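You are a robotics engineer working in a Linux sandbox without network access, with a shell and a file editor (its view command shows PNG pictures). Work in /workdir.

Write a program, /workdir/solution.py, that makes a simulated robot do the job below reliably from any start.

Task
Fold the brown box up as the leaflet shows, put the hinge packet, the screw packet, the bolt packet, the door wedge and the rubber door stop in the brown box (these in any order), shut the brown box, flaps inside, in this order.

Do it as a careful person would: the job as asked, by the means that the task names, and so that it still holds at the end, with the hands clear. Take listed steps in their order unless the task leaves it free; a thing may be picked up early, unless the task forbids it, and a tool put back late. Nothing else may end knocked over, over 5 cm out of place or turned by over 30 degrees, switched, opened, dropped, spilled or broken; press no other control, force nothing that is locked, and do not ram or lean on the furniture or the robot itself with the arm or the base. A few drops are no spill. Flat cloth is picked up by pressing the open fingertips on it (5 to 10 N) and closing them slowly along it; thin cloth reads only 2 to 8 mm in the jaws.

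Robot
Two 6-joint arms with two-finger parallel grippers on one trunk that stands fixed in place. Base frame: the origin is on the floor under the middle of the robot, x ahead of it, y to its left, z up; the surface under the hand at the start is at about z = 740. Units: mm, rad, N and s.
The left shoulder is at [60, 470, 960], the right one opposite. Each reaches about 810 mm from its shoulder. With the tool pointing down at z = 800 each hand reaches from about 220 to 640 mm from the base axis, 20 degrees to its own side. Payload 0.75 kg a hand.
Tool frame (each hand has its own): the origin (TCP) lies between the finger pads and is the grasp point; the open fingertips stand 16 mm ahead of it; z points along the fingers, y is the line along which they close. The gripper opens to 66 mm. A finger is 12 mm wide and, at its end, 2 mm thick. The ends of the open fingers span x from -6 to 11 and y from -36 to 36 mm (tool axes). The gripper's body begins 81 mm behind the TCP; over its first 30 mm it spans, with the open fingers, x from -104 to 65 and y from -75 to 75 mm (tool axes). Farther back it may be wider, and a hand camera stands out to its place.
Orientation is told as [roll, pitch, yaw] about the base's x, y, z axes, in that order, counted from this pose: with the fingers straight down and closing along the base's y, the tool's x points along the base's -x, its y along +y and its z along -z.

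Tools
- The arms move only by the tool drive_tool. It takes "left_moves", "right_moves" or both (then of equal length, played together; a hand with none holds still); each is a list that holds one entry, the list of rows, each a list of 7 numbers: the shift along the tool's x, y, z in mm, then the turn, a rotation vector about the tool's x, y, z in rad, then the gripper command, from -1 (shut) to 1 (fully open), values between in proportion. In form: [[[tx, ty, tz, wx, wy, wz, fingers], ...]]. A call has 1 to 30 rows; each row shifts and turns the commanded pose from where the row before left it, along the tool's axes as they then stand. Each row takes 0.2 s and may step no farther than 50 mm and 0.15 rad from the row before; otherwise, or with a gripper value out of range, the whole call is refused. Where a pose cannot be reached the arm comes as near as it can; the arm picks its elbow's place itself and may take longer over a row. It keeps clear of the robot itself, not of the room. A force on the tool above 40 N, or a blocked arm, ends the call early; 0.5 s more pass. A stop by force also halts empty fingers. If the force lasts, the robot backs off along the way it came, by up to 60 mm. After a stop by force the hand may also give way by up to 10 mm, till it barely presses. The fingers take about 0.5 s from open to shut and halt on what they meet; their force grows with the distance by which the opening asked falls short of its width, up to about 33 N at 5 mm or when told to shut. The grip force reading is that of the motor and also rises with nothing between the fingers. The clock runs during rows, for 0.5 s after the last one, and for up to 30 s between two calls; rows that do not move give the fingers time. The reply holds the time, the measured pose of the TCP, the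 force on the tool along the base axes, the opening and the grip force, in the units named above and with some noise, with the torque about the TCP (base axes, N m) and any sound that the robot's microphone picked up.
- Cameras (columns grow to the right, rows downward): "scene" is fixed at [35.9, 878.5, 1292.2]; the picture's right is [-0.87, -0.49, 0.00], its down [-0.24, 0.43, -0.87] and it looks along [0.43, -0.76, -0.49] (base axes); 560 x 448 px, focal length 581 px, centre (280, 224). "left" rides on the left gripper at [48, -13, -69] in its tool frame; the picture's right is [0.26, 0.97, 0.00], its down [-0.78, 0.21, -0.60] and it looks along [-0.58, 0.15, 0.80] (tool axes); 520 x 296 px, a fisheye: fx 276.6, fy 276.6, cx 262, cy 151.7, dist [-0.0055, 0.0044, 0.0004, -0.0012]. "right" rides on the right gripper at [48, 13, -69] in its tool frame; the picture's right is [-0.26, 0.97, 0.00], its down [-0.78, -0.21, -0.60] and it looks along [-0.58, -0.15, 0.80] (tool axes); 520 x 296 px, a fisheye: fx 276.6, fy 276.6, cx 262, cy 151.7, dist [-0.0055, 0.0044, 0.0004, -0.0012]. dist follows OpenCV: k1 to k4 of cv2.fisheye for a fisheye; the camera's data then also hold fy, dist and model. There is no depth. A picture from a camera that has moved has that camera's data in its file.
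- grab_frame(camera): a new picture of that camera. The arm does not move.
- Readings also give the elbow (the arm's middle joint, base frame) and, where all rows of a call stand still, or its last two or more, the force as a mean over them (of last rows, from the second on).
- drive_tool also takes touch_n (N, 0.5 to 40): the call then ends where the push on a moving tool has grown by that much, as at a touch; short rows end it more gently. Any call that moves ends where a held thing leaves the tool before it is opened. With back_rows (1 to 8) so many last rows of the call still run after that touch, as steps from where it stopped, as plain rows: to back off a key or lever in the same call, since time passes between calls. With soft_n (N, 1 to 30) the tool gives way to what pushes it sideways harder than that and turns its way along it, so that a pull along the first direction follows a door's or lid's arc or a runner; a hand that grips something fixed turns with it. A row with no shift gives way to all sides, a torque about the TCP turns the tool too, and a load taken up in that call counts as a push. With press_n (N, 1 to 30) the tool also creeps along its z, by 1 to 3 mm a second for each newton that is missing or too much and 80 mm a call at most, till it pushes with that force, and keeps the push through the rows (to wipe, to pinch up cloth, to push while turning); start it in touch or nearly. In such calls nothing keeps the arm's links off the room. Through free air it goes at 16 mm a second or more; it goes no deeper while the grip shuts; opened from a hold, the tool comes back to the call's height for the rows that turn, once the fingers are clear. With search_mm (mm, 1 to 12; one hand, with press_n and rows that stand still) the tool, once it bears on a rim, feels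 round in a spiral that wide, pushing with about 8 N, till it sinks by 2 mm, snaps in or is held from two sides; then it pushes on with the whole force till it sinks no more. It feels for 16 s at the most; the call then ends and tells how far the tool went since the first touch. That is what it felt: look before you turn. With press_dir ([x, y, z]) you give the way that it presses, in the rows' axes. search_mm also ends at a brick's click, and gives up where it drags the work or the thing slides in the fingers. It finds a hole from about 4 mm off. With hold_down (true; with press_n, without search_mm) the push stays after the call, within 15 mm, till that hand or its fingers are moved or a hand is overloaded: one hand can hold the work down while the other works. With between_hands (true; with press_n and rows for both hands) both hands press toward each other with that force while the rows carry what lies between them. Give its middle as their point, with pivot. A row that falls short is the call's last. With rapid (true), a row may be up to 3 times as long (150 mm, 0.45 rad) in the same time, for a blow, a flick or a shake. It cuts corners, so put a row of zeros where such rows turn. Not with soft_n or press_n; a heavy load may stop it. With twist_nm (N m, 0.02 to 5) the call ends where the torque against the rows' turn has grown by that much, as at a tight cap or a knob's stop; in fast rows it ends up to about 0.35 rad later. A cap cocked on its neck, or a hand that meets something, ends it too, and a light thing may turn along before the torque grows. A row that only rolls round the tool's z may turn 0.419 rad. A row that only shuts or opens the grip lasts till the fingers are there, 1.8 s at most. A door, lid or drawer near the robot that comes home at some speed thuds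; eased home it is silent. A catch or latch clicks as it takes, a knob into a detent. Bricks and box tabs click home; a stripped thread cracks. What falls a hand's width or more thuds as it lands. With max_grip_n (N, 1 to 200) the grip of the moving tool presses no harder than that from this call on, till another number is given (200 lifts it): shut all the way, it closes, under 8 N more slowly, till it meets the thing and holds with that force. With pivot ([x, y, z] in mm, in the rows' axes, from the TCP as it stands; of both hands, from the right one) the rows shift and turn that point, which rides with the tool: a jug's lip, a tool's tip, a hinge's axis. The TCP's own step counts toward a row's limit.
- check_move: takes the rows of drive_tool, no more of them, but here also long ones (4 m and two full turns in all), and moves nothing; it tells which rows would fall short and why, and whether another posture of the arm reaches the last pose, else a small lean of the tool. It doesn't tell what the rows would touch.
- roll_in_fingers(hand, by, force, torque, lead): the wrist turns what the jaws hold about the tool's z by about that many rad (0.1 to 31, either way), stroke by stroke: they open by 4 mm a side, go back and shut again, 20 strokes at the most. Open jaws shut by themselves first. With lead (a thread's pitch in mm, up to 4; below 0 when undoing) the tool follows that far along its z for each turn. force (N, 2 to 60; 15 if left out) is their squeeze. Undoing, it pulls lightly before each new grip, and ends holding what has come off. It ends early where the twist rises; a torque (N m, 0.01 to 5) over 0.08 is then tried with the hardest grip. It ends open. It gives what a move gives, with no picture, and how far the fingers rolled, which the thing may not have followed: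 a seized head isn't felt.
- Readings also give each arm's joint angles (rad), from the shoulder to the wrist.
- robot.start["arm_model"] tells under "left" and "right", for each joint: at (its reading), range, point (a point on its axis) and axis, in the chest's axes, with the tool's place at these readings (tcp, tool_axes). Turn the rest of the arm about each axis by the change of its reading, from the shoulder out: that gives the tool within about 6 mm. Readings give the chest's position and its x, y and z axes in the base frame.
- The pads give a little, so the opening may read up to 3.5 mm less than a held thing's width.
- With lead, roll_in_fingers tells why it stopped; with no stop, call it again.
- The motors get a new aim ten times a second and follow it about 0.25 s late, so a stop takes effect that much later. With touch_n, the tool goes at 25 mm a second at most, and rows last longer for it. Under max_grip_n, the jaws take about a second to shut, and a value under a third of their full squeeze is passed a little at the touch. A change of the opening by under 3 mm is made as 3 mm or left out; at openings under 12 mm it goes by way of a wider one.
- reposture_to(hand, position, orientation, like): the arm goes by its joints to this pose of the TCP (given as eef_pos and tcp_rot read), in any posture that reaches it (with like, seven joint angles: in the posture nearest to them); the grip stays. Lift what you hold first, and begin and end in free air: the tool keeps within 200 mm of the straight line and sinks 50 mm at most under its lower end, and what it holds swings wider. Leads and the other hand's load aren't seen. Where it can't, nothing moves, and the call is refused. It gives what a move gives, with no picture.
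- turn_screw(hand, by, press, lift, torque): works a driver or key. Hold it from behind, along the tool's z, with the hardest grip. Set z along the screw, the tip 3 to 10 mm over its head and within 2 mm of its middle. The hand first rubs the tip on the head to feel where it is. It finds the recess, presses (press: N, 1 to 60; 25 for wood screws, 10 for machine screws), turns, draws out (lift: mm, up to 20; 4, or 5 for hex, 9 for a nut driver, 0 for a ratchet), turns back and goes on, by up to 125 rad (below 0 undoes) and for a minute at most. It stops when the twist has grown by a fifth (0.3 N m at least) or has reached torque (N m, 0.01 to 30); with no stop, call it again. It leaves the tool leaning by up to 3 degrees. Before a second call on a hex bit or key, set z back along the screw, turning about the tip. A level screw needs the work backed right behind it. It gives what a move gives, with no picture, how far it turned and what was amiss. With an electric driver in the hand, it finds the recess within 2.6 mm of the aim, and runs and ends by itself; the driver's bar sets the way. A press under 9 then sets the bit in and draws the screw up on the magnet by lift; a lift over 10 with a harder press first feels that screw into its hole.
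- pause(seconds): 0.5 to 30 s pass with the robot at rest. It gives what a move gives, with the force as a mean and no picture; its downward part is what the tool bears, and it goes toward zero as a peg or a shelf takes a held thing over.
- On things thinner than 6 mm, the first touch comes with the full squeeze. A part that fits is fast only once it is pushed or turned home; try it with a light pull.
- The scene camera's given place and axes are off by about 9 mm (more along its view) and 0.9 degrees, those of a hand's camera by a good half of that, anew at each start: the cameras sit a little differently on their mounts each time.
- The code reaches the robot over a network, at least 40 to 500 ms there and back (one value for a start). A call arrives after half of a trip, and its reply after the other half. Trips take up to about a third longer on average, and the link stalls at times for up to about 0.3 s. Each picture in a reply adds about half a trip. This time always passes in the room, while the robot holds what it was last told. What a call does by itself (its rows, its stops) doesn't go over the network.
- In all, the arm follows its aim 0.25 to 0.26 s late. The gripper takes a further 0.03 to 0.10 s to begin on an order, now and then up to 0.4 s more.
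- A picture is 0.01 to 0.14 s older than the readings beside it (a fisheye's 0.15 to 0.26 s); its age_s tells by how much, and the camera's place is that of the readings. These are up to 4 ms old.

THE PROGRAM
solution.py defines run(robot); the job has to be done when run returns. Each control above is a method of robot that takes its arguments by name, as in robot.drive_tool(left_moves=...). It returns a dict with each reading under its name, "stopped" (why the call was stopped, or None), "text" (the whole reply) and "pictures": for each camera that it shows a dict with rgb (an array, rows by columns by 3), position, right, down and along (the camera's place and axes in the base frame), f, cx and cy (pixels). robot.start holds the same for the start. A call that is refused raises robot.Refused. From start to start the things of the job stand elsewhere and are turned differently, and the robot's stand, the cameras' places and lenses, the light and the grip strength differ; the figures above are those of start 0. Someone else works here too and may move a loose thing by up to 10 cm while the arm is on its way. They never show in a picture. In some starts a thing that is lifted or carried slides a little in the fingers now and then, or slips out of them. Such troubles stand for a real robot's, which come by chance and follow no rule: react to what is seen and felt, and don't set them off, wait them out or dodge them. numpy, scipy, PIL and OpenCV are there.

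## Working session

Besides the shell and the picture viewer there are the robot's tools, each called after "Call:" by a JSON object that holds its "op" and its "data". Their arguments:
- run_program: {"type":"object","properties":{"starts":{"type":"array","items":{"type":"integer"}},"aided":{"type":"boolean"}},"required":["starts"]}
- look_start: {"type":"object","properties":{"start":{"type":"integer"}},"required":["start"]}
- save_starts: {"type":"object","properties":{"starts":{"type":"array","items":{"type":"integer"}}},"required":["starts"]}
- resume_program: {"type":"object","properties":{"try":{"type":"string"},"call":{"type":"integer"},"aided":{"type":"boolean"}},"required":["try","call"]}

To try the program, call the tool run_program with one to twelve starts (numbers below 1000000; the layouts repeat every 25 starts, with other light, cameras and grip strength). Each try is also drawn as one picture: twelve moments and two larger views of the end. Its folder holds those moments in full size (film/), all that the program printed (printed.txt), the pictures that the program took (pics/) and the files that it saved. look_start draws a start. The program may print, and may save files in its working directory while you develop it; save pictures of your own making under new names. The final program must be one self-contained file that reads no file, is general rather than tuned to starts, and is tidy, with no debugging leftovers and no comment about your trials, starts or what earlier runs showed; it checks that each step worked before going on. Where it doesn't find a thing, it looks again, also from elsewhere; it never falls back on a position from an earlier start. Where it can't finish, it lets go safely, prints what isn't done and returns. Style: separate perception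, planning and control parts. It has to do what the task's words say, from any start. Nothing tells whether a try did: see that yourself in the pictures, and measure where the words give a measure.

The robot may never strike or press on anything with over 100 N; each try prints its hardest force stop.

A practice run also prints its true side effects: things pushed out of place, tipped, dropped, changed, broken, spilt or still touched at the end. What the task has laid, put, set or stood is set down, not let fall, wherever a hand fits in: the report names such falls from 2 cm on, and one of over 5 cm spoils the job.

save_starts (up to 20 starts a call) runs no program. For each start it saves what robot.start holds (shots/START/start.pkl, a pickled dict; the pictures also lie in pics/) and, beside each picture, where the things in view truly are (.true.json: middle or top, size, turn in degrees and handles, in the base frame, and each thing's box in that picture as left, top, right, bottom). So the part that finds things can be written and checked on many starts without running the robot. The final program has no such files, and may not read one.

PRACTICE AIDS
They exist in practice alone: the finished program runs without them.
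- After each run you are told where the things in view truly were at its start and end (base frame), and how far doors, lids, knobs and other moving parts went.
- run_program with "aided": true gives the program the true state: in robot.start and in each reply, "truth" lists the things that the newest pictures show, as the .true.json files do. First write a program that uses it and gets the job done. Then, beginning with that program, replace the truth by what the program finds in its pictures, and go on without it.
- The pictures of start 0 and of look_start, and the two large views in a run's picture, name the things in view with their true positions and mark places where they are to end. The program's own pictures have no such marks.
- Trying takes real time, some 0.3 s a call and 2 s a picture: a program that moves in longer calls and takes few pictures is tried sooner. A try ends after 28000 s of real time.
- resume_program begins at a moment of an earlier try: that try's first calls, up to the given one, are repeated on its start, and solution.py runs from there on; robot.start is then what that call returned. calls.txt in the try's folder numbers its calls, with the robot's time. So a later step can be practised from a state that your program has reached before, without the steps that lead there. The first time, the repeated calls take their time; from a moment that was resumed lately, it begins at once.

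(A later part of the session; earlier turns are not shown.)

```bash
cd /workdir; ls; ls dev; cat mk.sh; wc -l dev/*.py
```

```text
dev
mk.sh
mont.py
pics
pp.sh
pq.sh
pr.sh
ps.sh
runs
shots
show.py
solution.py
start0
v
a1.py
a2.py
a3.py
a4.py
a5.py
a6.py
a7.py
a8.py
base0.py
base1.py
base2.py
base3.py
e1.py
e10.py
e11.py
e12.py
e13.py
e14.py
e15.py
e16.py
e17.py
e18.py
e19.py
e2.py
e20.py
e21.py
e22.py
e23.py
e24.py
e25.py
e26.py
e27.py
e28.py
e3.py
e4.py
e5.py
e6.py
e7.py
e8.py
e9.py
fits.pkl
kin.py
lay.pkl
lay.py
outl.py
p2.py
prim.py
tex.png
vis0.py
#!/bin/bash
cd /workdir; cat dev/kin.py dev/base3.py dev/prim.py dev/p2.py dev/$1.py > solution.py
   14 dev/a1.py
   73 dev/a2.py
   27 dev/a3.py
   41 dev/a4.py
   17 dev/a5.py
   11 dev/a6.py
   22 dev/a7.py
   11 dev/a8.py
   14 dev/base0.py
   27 dev/base1.py
   61 dev/base2.py
   86 dev/base3.py
   24 dev/e1.py
   24 dev/e10.py
   12 dev/e11.py
   20 dev/e12.py
   11 dev/e13.py
   27 dev/e14.py
    8 dev/e15.py
    9 dev/e16.py
   19 dev/e17.py
    9 dev/e18.py
    9 dev/e19.py
   24 dev/e2.py
   21 dev/e20.py
   13 dev/e21.py
   11 dev/e22.py
    8 dev/e23.py
   17 dev/e24.py
   14 dev/e25.py
   23 dev/e26.py
    9 dev/e27.py
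   10 dev/e28.py
   29 dev/e3.py
   17 dev/e4.py
   17 dev/e5.py
   14 dev/e6.py
   25 dev/e7.py
   17 dev/e8.py
    6 dev/e9.py
   32 dev/kin.py
   25 dev/lay.py
    1 dev/outl.py
  163 dev/p2.py
   53 dev/prim.py
   28 dev/vis0.py
 1153 total
```

```bash
cd /workdir; cat dev/kin.py dev/base3.py
```

```text
import numpy as np
from scipy.spatial.transform import Rotation as Rot
R0=np.diag([-1.,1,-1])
def rpy2R(r): return Rot.from_euler('xyz',r).as_matrix()@R0
def R2rpy(R): return Rot.from_matrix(R@R0).as_euler('xyz')
def Rx(a): c,s=np.cos(a),np.sin(a); return np.array([[1,0,0],[0,c,-s],[0,s,c]])
def Ry(a): c,s=np.cos(a),np.sin(a); return np.array([[c,0,s],[0,1,0],[-s,0,c]])
def Rz(a): c,s=np.cos(a),np.sin(a); return np.array([[c,-s,0],[s,c,0],[0,0,1]])
SGN={'left':-1.,'right':1.}
SH={'left':np.array([60.,470,960]),'right':np.array([60.,-470,960])}
LO=np.array([-3.054,-1.815,0.035,-3.054,-1.8326,-3.054]); HI=np.array([3.054,1.2217,3.1067,3.054,2.199,3.054])
def q6(o,h): q=o[h+'_joint angles']; return np.array([q[0],q[1],q[3],q[4],q[5],q[6]])
def fk(h,q,full=False):
    s=SGN[h]
    A=Rz(s*q[0]); B=A@Ry(q[1]); e=SH[h]+B@np.array([59.55,0,300]); C=B@Ry(q[2])
    w=e+C[:,2]*300; D=C@Rz(s*q[3]); E=D@Ry(q[4]); F=E@Rz(s*q[5]); p=w+F[:,2]*199.8
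    if full: return p,F,np.array([SH[h],SH[h],e,w,w,w]),np.array([s*A[:,2],A[:,1],B[:,1],s*C[:,2],D[:,1],s*E[:,2]])
    return p,F
def jac(h,q):
    p,F,P,A=fk(h,q,True)
    return np.vstack([np.cross(A,p-P).T,A.T])
def ik(h,p,R,flip=False):
    s=SGN[h]; w=np.asarray(p)-R[:,2]*199.8-SH[h]
    az=np.arctan2(w[1],w[0]); r=np.hypot(w[0],w[1]); d=np.linalg.norm(w); a=np.hypot(59.55,300); off=np.arctan2(59.55,300)
    c=(d*d-a*a-300**2)/(2*a*300)
    if abs(c)>1: return None
    el=np.arccos(c); q1=np.arctan2(r,w[2])-np.arctan2(300*np.sin(el),a+300*np.cos(el))-off; q2=el+off
    M=(Rz(az)@Ry(q1+q2)).T@R
    b=np.arccos(np.clip(M[2,2],-1,1)); u=np.arctan2(M[1,2],M[0,2]); v=np.arctan2(M[2,1],-M[2,0])
    if flip: b=-b; u=(u+2*np.pi)%(2*np.pi)-np.pi; v=(v+2*np.pi)%(2*np.pi)-np.pi
    return np.array([s*az,q1,q2,s*u,b,s*v])
def reach(h,p,R): return np.linalg.norm(np.asarray(p)-R[:,2]*199.8-SH[h])
import cv2, pickle, time, os, json
np.set_printoptions(precision=1,suppress=True,linewidth=200)
rad=np.radians
def pose(o,h): return np.array(o[h+'_eef_pos'],float), rpy2R(o[h+'_tcp_rot'])
def unit(v): v=np.array(v,float); return v/np.linalg.norm(v)
def frame(z,y):
    z=unit(z); y=np.array(y,float); y=unit(y-z*(y@z)); return np.array([np.cross(y,z),y,z]).T
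def rot(ax,deg): return Rot.from_rotvec(unit(ax)*rad(deg)).as_matrix()
def grav(h,q):
    p,R,P,A=fk(h,q,True); e=P[2]; w=P[3]
    m=[(1.0,(P[1]+e)/2+ (e-P[1])*.2,1),(0.8,(e+w)/2,2),(0.9,w+R[:,2]*80,5)]
    t=np.zeros(6)
    for mm,c,k in m:
        for j in range(k+1): t[j]+=np.dot(np.cross((c-P[j])/1000,[0,0,-9.81*mm]),A[j])
    return t
CAL={'left':(np.radians([-1,.76,-1.33,1.87,1.21,-.15]),np.radians([0,-.06,.31,-.04,.03,0])),'right':(np.radians([-.69,-.94,-.26,3.,.07,1.92]),np.radians([0,.02,.21,1.46,.84,0]))}
KP=np.array([75,250,220,50,50,20.]); FR=np.array([6,12,8,2,2,4])/1000; BIAS=np.array([0,-4,0,0,-3,0])/1000
LOG=[]
class Arm:
    """goal: point p (world) of tool offset off, orientation R, force f, opening w"""
    def __init__(s,d,h):
        s.d=d; s.h=h; s.cmd=pose(d.o,h); s.w=66. if d.o[h+'_width']>62 else max(0,d.o[h+'_width']-6); s.off=np.array([0,0,16.]); s.f=np.zeros(3); s.fr=np.zeros(6); s.p,s.R=s.tip(); s.rows=[]
    def dq(s,q): return CAL[s.h][0]+CAL[s.h][1]*grav(s.h,q)
    def tip(s):
        q=ik(s.h,*pose(s.d.o,s.h)); p,R=fk(s.h,q+s.dq(q)); return p+R@s.off,R
    def btip(s): return s.d.B.T@(s.tip()[0]-s.d.c)
    def joints(s,p,R):
        q=ik(s.h,p,R); assert q is not None,(s.h,p,reach(s.h,p,R)); return q-s.dq(q)
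    def best(s,p,R):
        d=s.d; return min((R,R@Rz(np.pi)),key=lambda r:abs(ik(s.h,d.c+d.B@p-d.B@r[:,2]*16,d.B@r)[5]))
    def point(s,off):
        off=np.array(off,float); s.p=s.p+s.R@(off-s.off); s.off=off; return s
    def to(s,p=None,R=None,f=None,w=None,off=None,step=35,rstep=.13,n=1,jump=False):
        d=s.d; h=s.h
        p1=s.p if p is None else d.c+d.B@np.array(p,float); R1=s.R if R is None else d.B@R; f1=s.f if f is None else d.B@np.array(f,float); w1=s.w if w is None else w; o1=s.off if off is None else np.array(off,float)
        rv=Rot.from_matrix(s.R.T@R1).as_rotvec(); n=max(n,int(np.ceil(max(np.linalg.norm(p1-s.p)/step,np.linalg.norm(o1-s.off)/step,np.linalg.norm(rv)/rstep,np.linalg.norm(f1-s.f)/4))))
        qp=s.joints(s.p-s.R@s.off,s.R); pc,Rc=s.cmd
        for k in range(1,n+1):
            u=k/n; pt,Rt,f,o=s.p+(p1-s.p)*u,s.R@Rot.from_rotvec(rv*u).as_matrix(),s.f+(f1-s.f)*u,s.off+(o1-s.off)*u
            q=s.joints(pt-Rt@o,Rt); s.fr=np.clip(s.fr+(q-qp)*1.5,-FR,FR); qp=q; J=jac(h,q)
            tau=(J[:3].T@f+J[3:].T@np.cross(Rt@o,f))/1000
            p,R=fk(h,q+tau/KP+s.fr*.8+BIAS)
            rv2=Rot.from_matrix(Rc.T@R).as_rotvec(); m=int(max(np.linalg.norm(p-pc)/49,np.linalg.norm(rv2)/.148))+1; dp=(p-pc)/m
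            for i in range(m):
                s.rows.append([*map(float,Rc.T@dp),*map(float,rv2/m),float(np.clip((w1 if jump else s.w+(w1-s.w)*u)/33-1,-1,1))]); Rc=Rc@Rot.from_rotvec(rv2/m).as_matrix()
            pc,Rc=p,R
        s.cmd=(pc,Rc); s.p,s.R,s.f,s.w,s.off=p1,R1,f1,w1,o1
        return s
    def go(s,p,R,w=None,off=None):
        d=s.d; h=s.h
        if off is not None: s.point(off)
        p0=d.B.T@(s.p-d.c); p=np.array(p,float); w0=s.w; w=w0 if w is None else w
        q0=ik(h,s.p-s.R@s.off,s.R); q1=ik(h,d.c+d.B@(p-R@s.off),d.B@R); R0=d.B.T@s.R
        z0,z1=R0[:,2],R[:,2]; ax=np.cross(z0,z1); sw=unit(ax)*np.arcsin(min(1,np.linalg.norm(ax))) if np.linalg.norm(ax)>1e-6 else np.zeros(3)
        M=(Rot.from_rotvec(sw).as_matrix()@R0).T@R; tw=np.arctan2(M[1,0],M[0,0]); best=None
        for t in (tw,tw-2*np.pi*np.sign(tw)):
            n=int(max(np.linalg.norm(p-p0)/38,np.hypot(t,np.linalg.norm(sw))/.125))+1
            path=[(p0+(p-p0)*u,Rot.from_rotvec(sw*u).as_matrix()@R0@Rz(t*u)) for u in np.arange(1,n+1)/n]
            qs=np.array([q0]+[ik(h,d.c+d.B@(a-b@s.off),d.B@b) for a,b in path])
            if np.abs(np.diff(qs[:,5])).max()<2: break
        for k,(a,b) in enumerate(path): s.to(a,b,f=[0,0,0],w=w0+(w-w0)*min(1,(k+1)/min(n,4)),step=40,rstep=.135)
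        return s
    def run(s,*snap,**kw): s.d.run(*snap,**kw); return s
class Dev:
    def __init__(s,robot,c,yaw):
        s.r=robot; s.o=robot.start; s.keys=set(s.o)|{'left_mean force','right_mean force','stops so far'}; s.c=np.array([*c,740.]); s.B=Rz(rad(yaw)); s.L=Arm(s,'left'); s.R=Arm(s,'right'); s.T={}
    def run(s,*snap,fix=0,**kw):
        A=[a for a in (s.L,s.R) if a.rows]; n=max(len(a.rows) for a in A)
        for a in A: a.rows+=[[0]*6+[a.rows[-1][6]]]*(n-len(a.rows))
        for i in range(0,n,30):
            s.o=s.r.drive_tool(**{a.h+'_moves':[a.rows[i:i+30]] for a in A},**kw)
            if s.o['stopped'] or any('reach' in k for k in s.o): break
        for a in A:
            a.rows=[]; LOG.append((a.h,a.cmd,{k:v for k,v in s.o.items() if k.startswith(a.h)},kw,s.o['stopped'])); pickle.dump(LOG,open('log.pkl','wb'))
            if fix: a.cmd=fk(a.h,ik(a.h,*a.cmd)+fix*(ik(a.h,*pose(s.o,a.h))-a.joints(a.p-a.R@a.off,a.R)))
            print(a.h[0],'t',s.o['t'],s.B.T@(a.p-s.c),'at',a.btip(),'F',s.B.T@s.o[a.h+'_contact_force'],'w',s.o[a.h+'_width'],s.o[a.h+'_finger_force'],*[(k,str(v)[:150]) for k,v in s.o.items() if k not in s.keys and 'allow' not in k and 'still' not in k])
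        if s.o['stopped'] or any('short' in k or 'reach' in k for k in s.o):
            print('STOP',str(s.o['stopped'])[:150]); s.snap('left','right','scene'); print('\n'*2000); raise SystemExit
        s.snap(*snap)
    def snap(s,*cs):
        for c in cs:
            r=s.r.grab_frame(camera=c); s.T.update({t['name']:t for t in r['truth']})
            print('     ',c,{t['name'][10:]:t['now'] for t in r['truth'] if abs(t.get('now',0))>1.5},[(t['centre'],t['yaw'],t['tilt']) for t in r['truth'] if t['name']=='brown box'])
    def ang(s,n): return s.T['brown box '+n]['now']
    def relocate(s):
        t=s.T['brown box']; s.c=np.array([*t['centre'][:2],740.]); s.B=Rz(rad(t['yaw']))
```

```bash
cd /workdir; cat dev/prim.py dev/p2.py
```

```text
UP=np.array([0,0,1.])
def jaw(L,d,th,al):
    t,a=rad(th),rad(al)
    if th<=90+al: return L*np.cos(t-a)+1.4*np.sin(t-a)+d*np.cos(a)-1.4*np.sin(a)
    return (1.4+d*np.sin(t)+1.4*np.cos(t))/np.sin(t-a)
def plan(L,th0,peak,amax=38,slide=42,first=24):
    d=min(L+6,61-L*np.cos(rad(th0))-1.4*np.sin(rad(th0))); stick=[]; go=[]
    top=first if th0<7 else amax
    for al in np.arange(0,top+.1,top/8):
        th=al+np.degrees(np.arcsin(min(1,(L*np.sin(rad(th0))+d*np.sin(rad(al)))/L))); stick.append((al,th,jaw(L,d,th,al)))
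        if th-al>=slide: break
    else: return d,stick,go
    end=peak if d>L*.72 else min(peak,132)
    for t in np.linspace(th,end,int((end-th)/8)+2)[1:]:
        al=max(al,min(38,t-65)) if t<140 else np.interp(t,[140,155,178],[38,32,7]); go.append((al,t,jaw(L,d,t,al)))
    return d,stick,go
def tilt_for(a,p,ax,lim=585):
    d=a.d
    for t in sorted(range(-40,41,4),key=abs):
        if all(reach(a.h,d.c+d.B@q,d.B@frame(-UP+np.tan(rad(t))*ax,np.cross(UP,ax)))<lim for q in p): return t
    raise ValueError('reach')
def crease(d,a,cp,out,L,th0,peak,F=17,z0=2.0,dbg=False,first=24,F2=None):
    out=np.array(out,float); cp=np.array(cp,float); ax=np.cross(out,UP)
    dd,stick,go=plan(L,th0,peak,first=first); I=cp-out*dd+UP*z0
    tilt=tilt_for(a,[I+out*33+UP*16,I+out*33+UP*86,I-out*80+UP*0][:2],ax)
    R=a.best(cp,frame(-UP+np.tan(rad(tilt))*ax,out)); sg=np.sign(R[:,1]@out); sx=np.sign(R[:,0]@-UP) if abs(tilt)>1 else 0
    T=lambda al:rot(ax,al)@R
    O=lambda w:[5*sx,-(w/2+1)*sg,16]
    I=I-out; sn=(a.h,) if dbg else ()
    print('crease',cp,'th0',th0,'d',round(dd,1),'tilt',tilt,'stick',np.array(stick[-1]),'go',np.array(go[-1:]))
    a.go(I+UP*70,T(-2),66,O(66)).to(I+UP*20).run(fix=.6).to(I,f=[0,0,-2],step=5).to(f=[0,0,-F]).run()
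    S=12 if th0<7 else 9
    a.to(w=stick[0][2]-10,jump=True,off=O(stick[0][2]),n=1).run(max_grip_n=S)
    for al,th,w in stick[1:]: a.to(R=T(al),off=O(w),w=w-8,rstep=.06)
    if a.rows: a.run(*sn)
    for al,th,w in go: a.to(R=T(al),off=O(w),w=max(0,w-2),rstep=.06,n=2,f=[0,0,-np.interp(th,[130,145],[F,F2 or F])])
    if go: a.to(n=2).run(*sn,max_grip_n=25 if F2 else 18)
    al,th,w=(go or stick)[-1]
    if go:
        a.to(f=[0,0,-6])
        for al,th,w in go[::-1]:
            if th<135: break
            a.to(R=T(al),off=O(w),w=w,rstep=.08)
        a.to(R=T(4),off=O(w),w=w,rstep=.08).to(off=O(66),w=66,f=[0,0,-3],n=5)
    else: a.to(f=[0,0,-6]).to(R=T(max(al-14,0)),off=O(66),w=66,f=[0,0,-2],n=3)
    a.to(I+UP*5,f=[0,0,0]).to(I+UP*60,T(5)).run(a.h)
def fold(d,a,name,cp,out,L,peak,dbg=False,F2=None,tol=4):
    for k in range(6):
        th=d.ang(name) if 'brown box '+name in d.T else 0
        if th>0.63*(peak-17.5)-tol: break
        crease(d,a,cp,out,L,th,peak,dbg=dbg,F2=F2); d.relocate()
def park(a):
    s=-SGN[a.h]; d=a.d; a.point([0,0,16]).to(d.B.T@(np.array([330,s*330,900])-d.c),d.B.T@a.R if False else a.best(d.B.T@(np.array([330,s*330,900])-d.c),d.B.T@frame([0,0,-1],[1,0,0])),f=[0,0,0])
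def lean(a,ps,y,z0=-UP,lim=588):
    """tool direction near z0 leaning toward the shoulder as needed (box frame)"""
    d=a.d; v=d.B.T@(d.c+d.B@ps[0]-SH[a.h]); v[2]=0; v=unit(v)
    for t in np.arange(0,1.2,.04):
        R=frame(unit(z0)+t*v,y)
        if all(reach(a.h,d.c+d.B@(p-R[:,2]*16),d.B@R)<lim for p in ps): return a.best(ps[0],R)
    raise ValueError('reach')
def hold(a,p,z0,y=(1,0,0),F=14,w=66,cam=None):
    p=np.array([*p,2.5]); R=lean(a,[p,p+UP*90],y,z0)
    if cam is not None and R[:,0]@cam<0: R=R@Rz(np.pi)
    a.go(p+UP*90,R,w,[0,0,16]).to(p+UP*20).run(fix=.7).to(p+UP*1.,f=[0,0,-4],step=5).run()
    a.rows=[[0]*6+[w/33-1]]*10; a.run(press_n=F,hold_down=True,press_dir=list(map(float,a.cmd[1].T@-UP)))
    return p
def unhold(a,p): a.to(p+UP*20,f=[0,0,0],step=6).to(p+UP*110).run(fix=1)
def ear(d,a,sx,sy,peak=155,dbg=True,r=32,z=20):
    H=np.array([sx*106.55,sy*78.2,z]); Q=lambda e:Rz(rad(e)*sx*sy); P=lambda e:H+Q(e)@[0,sy*r,0]
    R=frame(-UP,[1,0,0]); R=min((R,R@Rz(np.pi)),key=lambda R:max(abs(ik(a.h,d.c+d.B@(P(e)+UP*16),d.B@Q(e)@R)[5]) for e in range(0,peak+1,5)))
    o=np.array([sx*10,0,0])
    a.go(P(0)+o+UP*80,R,66,[0,0,16]).to(P(0)+o+UP*55).run(fix=.6).to(P(0)+o,step=15).to(P(0),w=0,n=3).to(n=2).run(*([a.h] if dbg else []),max_grip_n=200)
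    for e in np.linspace(0,peak,21)[1:]:
        a.to(P(e),Q(e)@R,rstep=.14)
    a.to(n=2).run('scene')
    for e in np.linspace(peak,85,10)[1:]: a.to(P(e),Q(e)@R,rstep=.14)
    a.to(w=40,n=2).to(P(e)+UP*80).run('scene',fix=.3)
def slide(d,c,yaw,F=6,pts=((0,-40),(0,170))):
    A=[(a,np.array([*p,2.5])) for a,p in zip((d.L,d.R),pts)]; Rs={}
    for a,p in A:
        s=np.sign(p[1]); Rs[a]=a.best(p,frame([0,-s*.25,-1],[1,0,0])); a.go(p+UP*90,Rs[a],66,[0,0,16]).to(p+UP*20)
    d.run(fix=.7)
    for a,p in A: a.to(p,step=5).to(f=[0,0,-F])
    d.run()
    loc={a:a.btip()*[1,1,0]+[0,0,2.5] for a,p in A}
    c1=np.array([*c,740.]); dy=(rad(yaw)-np.arctan2(d.B[1,0],d.B[0,0])+np.pi)%(2*np.pi)-np.pi; n=int(max(np.linalg.norm(c1-d.c),abs(dy)*200)/12)+1; dc=(c1-d.c)/n
    for k in range(n):
        d.c=d.c+dc; d.B=Rz(dy/n)@d.B
        for a,p in A: a.to(loc[a],Rs[a])
    d.run(); ex={a:np.zeros(3) for a,p in A}
    for k in range(3):
        e={a:(loc[a]-a.btip())*[1,1,0] for a,p in A}
        if max(np.linalg.norm(v) for v in e.values())<4: break
        for a,p in A: ex[a]+=e[a]; a.to(loc[a]+ex[a],step=6)
        d.run()
    for a,p in A: a.to(loc[a],n=2).to(f=[0,0,0]).to(loc[a]+UP*8).to(loc[a]+UP*120)
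    d.run('left',fix=.5); d.relocate()

U=lambda a:np.array([0,-np.cos(rad(a)),np.sin(rad(a))])
HF=np.array([0,-81.55,1.4])
def chain(ph,ps,r=44.7): return HF+48.05*U(ph)+6.7*U(ph+ps/2)+r*U(ph+ps)
def topang(d): return d.ang('wall top')+d.ang('inner wall')
def roll(d,a,dbg=True,r=32):
    ps=topang(d); R=a.best(HF,frame(-UP,[0,1,0])); sg=np.sign(R[1,1]); T=lambda al:rot([1,0,0],al)@R; O=lambda w:[0,(w/2+1)*sg,16]
    E=chain(0,ps); p=np.array([0,E[1]-18,3])
    a.go(p+[0,0,90],T(38),0,O(0)).to(p+[0,0,25]).run(fix=.6).to(p,step=6).to([0,E[1]+5,3],step=6).run(a.h)
    for ph in np.arange(0,91,5):
        p2=ps+np.interp(ph,[0,10,90],[10,22,25]); al=np.interp(ph,[15,70],[38,0]); b=ph+p2; fb=107-al
        tip=chain(ph,p2)-np.interp(ph,[0,60,90],[24,22,44.7-r])*U(min(b,fb))-U(b+90)*3; tip[2]=max(tip[2],3)
        w=np.interp(ph,[50,85],[0,66])
        a.to(tip,T(al),w=w,off=O(w),step=12)
        if dbg and ph in (90,): a.run(a.h)
    for p in np.arange(p2+8,181,8):
        tip=chain(92,p,r)-U(182+p)*3; w=np.interp(p,[80,120],[66,0]); w=min(66,max(w,tip[1]+85))
        a.to(tip,w=w,off=O(w),step=8)
        if dbg and any(p<=k<p+8 for k in (70,95,120,150)): a.run(a.h)
    a.to(w=0,n=3,jump=True).to(n=3).run(a.h,'scene',max_grip_n=200)
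    a.to(w=50,off=O(50),p=tip+[0,20,0],n=3).to(tip+[0,20,90]).run(a.h,'scene')
def push(d,a,cp,out,L,th0,peak,r=34,M=.2,dbg=(),Fend=14):
    """outer finger sweeps a flap that already stands clear of the table up to peak"""
    out=np.array(out,float); cp=np.array(cp,float)+UP*1.4; ax=np.cross(out,UP)
    E=lambda t:out*np.cos(rad(t))+UP*np.sin(rad(t)); N=lambda t:E(t+90)
    def P(t):
        if t>=90: return cp+E(t)*r-N(t)*1.4
        c=cp+E(t)*L-N(t)*1.4; return c-UP*min(L-r,c[2]-1)
    ts=np.linspace(th0,peak,int((peak-th0)/6)+2)
    tilt=tilt_for(a,[P(t)-out*33+UP*16 for t in ts]+[P(th0)-out*20+UP*90],ax)
    R=a.best(cp,frame(-UP+np.tan(rad(tilt))*ax,out)); sg=np.sign(R[:,1]@out); O=[0,33*sg,16]
    p=P(th0)+out*12; top=max(p[2]+20,L*np.sin(rad(th0))+15)
    print('push',cp,'tilt',tilt)
    a.go([p[0],p[1],top+30],R,66,O).to([p[0],p[1],top]).run(fix=.6).to(p,step=12).to(P(th0),step=6)
    for t in ts[1:]:
        F=min(1,(t-th0)/65)*M*1000/r+np.interp(t,[140,165],[0,Fend-M*1000/r])
        a.to(P(t),f=N(t)*F)
        if any(t-6<k<=t for k in dbg): a.run(a.h)
    a.to(n=3).run(a.h)
    for t in np.linspace(peak,105,8)[1:]: a.to(P(t),f=[0,0,0])
    a.to(P(95)+out*12).to(P(95)+out*12+UP*60).run(a.h,fix=.4)
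def drag(d,a,p,y,c,yaw):
    p=np.array(p,float); R=a.best(p,frame(-UP,y))
    a.go(p+UP*70,R,40,[0,0,16]).to(p+UP*40).run(fix=.6).to(p,step=15).to(w=0,n=3).to(n=2).run(max_grip_n=200)
    c1=np.array([*c,740.]); dy=(rad(yaw)-np.arctan2(d.B[1,0],d.B[0,0])+np.pi)%(2*np.pi)-np.pi; n=int(max(np.linalg.norm(c1-d.c),abs(dy)*200)/15)+1; dc=(c1-d.c)/n
    for k in range(n):
        d.c=d.c+dc; d.B=Rz(dy/n)@d.B; a.to(p,R)
    a.to(n=2).to(w=40,n=2).to(p+UP*70).run(a.h,fix=.4); d.relocate()
V=lambda a:np.array([0,np.cos(rad(a)),np.sin(rad(a))])
HB=np.array([0,81.55,1.4])
def lidpt(bw,ld,l,n=0): return HB+48.05*V(bw)+l*V(bw+ld)+n*V(bw+ld+90)
def liftlid(d,b,sx=-1,peak=85,lean=40,l=95):
    P=lambda t:lidpt(t,0,l,12)+[sx*100.5,0,0]; Z=lambda t:-V(90-lean+t)
    R0=frame(Z(0),[1,0,0]); T=lambda t:rot([1,0,0],t)@R0
    if R0[2,0]<0: R0=R0@Rz(np.pi)
    print([np.degrees(ik(b.h,d.c+d.B@(P(t)-Z(t)*16),d.B@T(t))).round() for t in (0,peak/2,peak)])
    b.go(P(0)+UP*90,R0,36,[0,0,16]).to(P(0)+UP*45).run(fix=.6).to(P(0),step=12).to(w=0,n=3).to(n=2).run(b.h,max_grip_n=200)
    for t in np.linspace(0,peak,18)[1:]: b.to(P(t),T(t))
    b.to(n=2).run('scene')
    for t in np.linspace(peak,38,9)[1:]: b.to(P(t),T(t))
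    b.to(w=40,n=3).to(P(38)-Z(38)*70).run('scene',fix=.3)
def shut(d,a,b,z,p):
    bw0=max(0,d.ang('back wall')); ld0=d.ang('lid')
    def T(t):
        R=frame(-V(90-np.interp(t,[60,150],[45,20])),[1,0,0]); return R if R[:,0]@V(135)>0 else R@Rz(np.pi)
    def P(t):
        bw=np.interp(t,[bw0+ld0,100,145,180],[bw0,60,85,90]); return lidpt(bw,t-bw,110,-np.interp(t,[90,180],[9,1.4]))
    t0=bw0+ld0; p0=P(t0)+[0,70,-10]
    b.to(b.btip()*[1,1,0]+UP*200).go([0,p0[1]+10,200],T(t0),66,[0,0,16]).to(p0).run(fix=.5)
    for t in np.arange(t0,135,6):
        b.to(P(t),T(t),step=20)
        if 80<t<=86 or 110<t<=116: b.run('left')
    b.run('left')
    a.to(w=36,n=3).to(p-z*70).to([0,-230,130]).run('scene','left')
    for t in np.arange(136,181,4):
        b.to(P(t),T(t),f=V(t+90)*2.5,step=20)
        if t in (152,160,168,180): b.run('left')
    b.to(f=[0,-6,-10]).to(n=3).run('scene','left')
    b.to(f=[0,0,0]).to(P(180)+UP*20,step=5).run('left').to(P(180)+UP*80,step=10).run('scene','left')
def flaplift(d,b,peak=45):
    P=lambda t:lidpt(t,0,153.15-3.4+.03*t,16); al=lambda t:np.interp(t,[0,peak],[8,peak-2])
    R0=b.best(P(0),frame(-UP,[0,1,0])); T=lambda t:rot([1,0,0],al(t))@R0
    b.go(P(0)+UP*80,T(0),40,[0,0,16]).to(P(0)+UP*45).run(fix=.6).to(P(0),step=12).to(w=0,n=3).to(n=2).run(b.h,max_grip_n=12)
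    for t in np.linspace(0,peak,10)[1:]: b.to(P(t),T(t),f=V(t+90)*1.5)
    b.to(n=2).run('scene')
    for t in np.linspace(peak,20,6)[1:]: b.to(P(t),T(t),f=[0,0,0])
    b.to(w=40,n=3).to(P(20)-T(20)[:,2]*60).run('scene',fix=.3)
def shut(d,a,b,z,p):
    t0=np.degrees(np.arcsin((d.T['brown box lid']['centre'][2]-741.4)/124.6)); print('t0',t0); R0=b.best(np.array([0,200,100]),frame(-V(45),[0,1,0]))
    T=lambda t:rot([1,0,0],np.interp(t,[100,160],[0,18]))@R0
    P=lambda t:lidpt(min(t,90),max(0,t-90),np.interp(t,[20,90],[120,110]),-np.interp(t,[15,30],[9,3]))
    p0=P(t0)+[0,60,-20]
    b.go([0,p0[1],140],T(t0),0,[0,0,16]).to(p0).run(fix=.5).to(P(t0)-UP*20)
    for t in np.arange(t0,135,5):
        b.to(P(t),T(t),step=20,f=V(t+90)*2)
        if any(k<t<=k+5 for k in (50,85,110)): b.run('scene')
    b.run('scene')
    a.to(w=36,n=3,f=[0,0,0]).to(p-z*70).to([0,-230,130]).run('left')
    for t in np.arange(136,181,4):
        b.to(P(t),T(t),f=V(t+90)*2.5,step=20)
        if t in (152,160,168,180): b.run('left')
    b.to(f=[0,-6,-10]).to(n=3).run('scene','left')
    b.to(f=[0,0,0]).to(P(180)+UP*20,step=5).run('left').to(P(180)+UP*80,step=10).run('scene','left')
def liftlid(d,b,sx=1,peak=65,lean=22,l=80,tx=10):
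    P=lambda t:lidpt(t,0,l,14)+[sx*100,0,0]
    R0=rot([0,1,0],-tx*sx)@frame(-V(90-lean),[1,0,0]); R0=R0 if R0[1,0]<0 else R0@Rz(np.pi); T=lambda t:rot([1,0,0],t)@R0
    Q=[np.degrees(ik(b.h,d.c+d.B@(P(t)-T(t)[:,2]*16),d.B@T(t))).round() for t in (0,peak/2,peak)]; print(Q)
    if max(abs(q[5]) for q in Q)>165: R0=R0@Rz(np.pi)
    b.go(P(0)+UP*90,R0,36,[0,0,16]).to(P(0)+UP*45-[sx*5,0,0]).run(fix=.6).to(P(0),step=12).to(w=0,n=3).to(n=2).run(b.h,max_grip_n=200)
    for t in np.linspace(0,peak,16)[1:]: b.to(P(t),T(t))
    b.to(n=2).run('scene')
    for t in np.linspace(peak,27,9)[1:]: b.to(P(t),T(t))
    b.to(w=40,n=3).to(P(27)-T(27)[:,2]*70).run('scene',fix=.3)
def unbend(d,b,cp,out,th0,th):
    out=np.array(out,float); cp=np.array(cp,float)+UP*1.4; ax=np.cross(out,UP); E=lambda t:out*np.cos(rad(t))+UP*np.sin(rad(t))
    R=b.best(cp,frame(-UP,out)); T=lambda t:rot(ax,t-90)@R
    b.go(cp+UP*90,T(th0),36,[0,0,16]).to(cp+E(th0)*55).run(fix=.7).to(cp+E(th0)*10,step=12).to(w=0,n=3).to(n=2).run(max_grip_n=200)
    for t in np.linspace(th0,th,6)[1:]: b.to(cp+E(t)*10,T(t))
    b.to(n=2).run(b.h).to(cp+E(90)*10,T(90),w=30,n=3).to(cp+UP*80).run(b.h,fix=.3); d.relocate()
```

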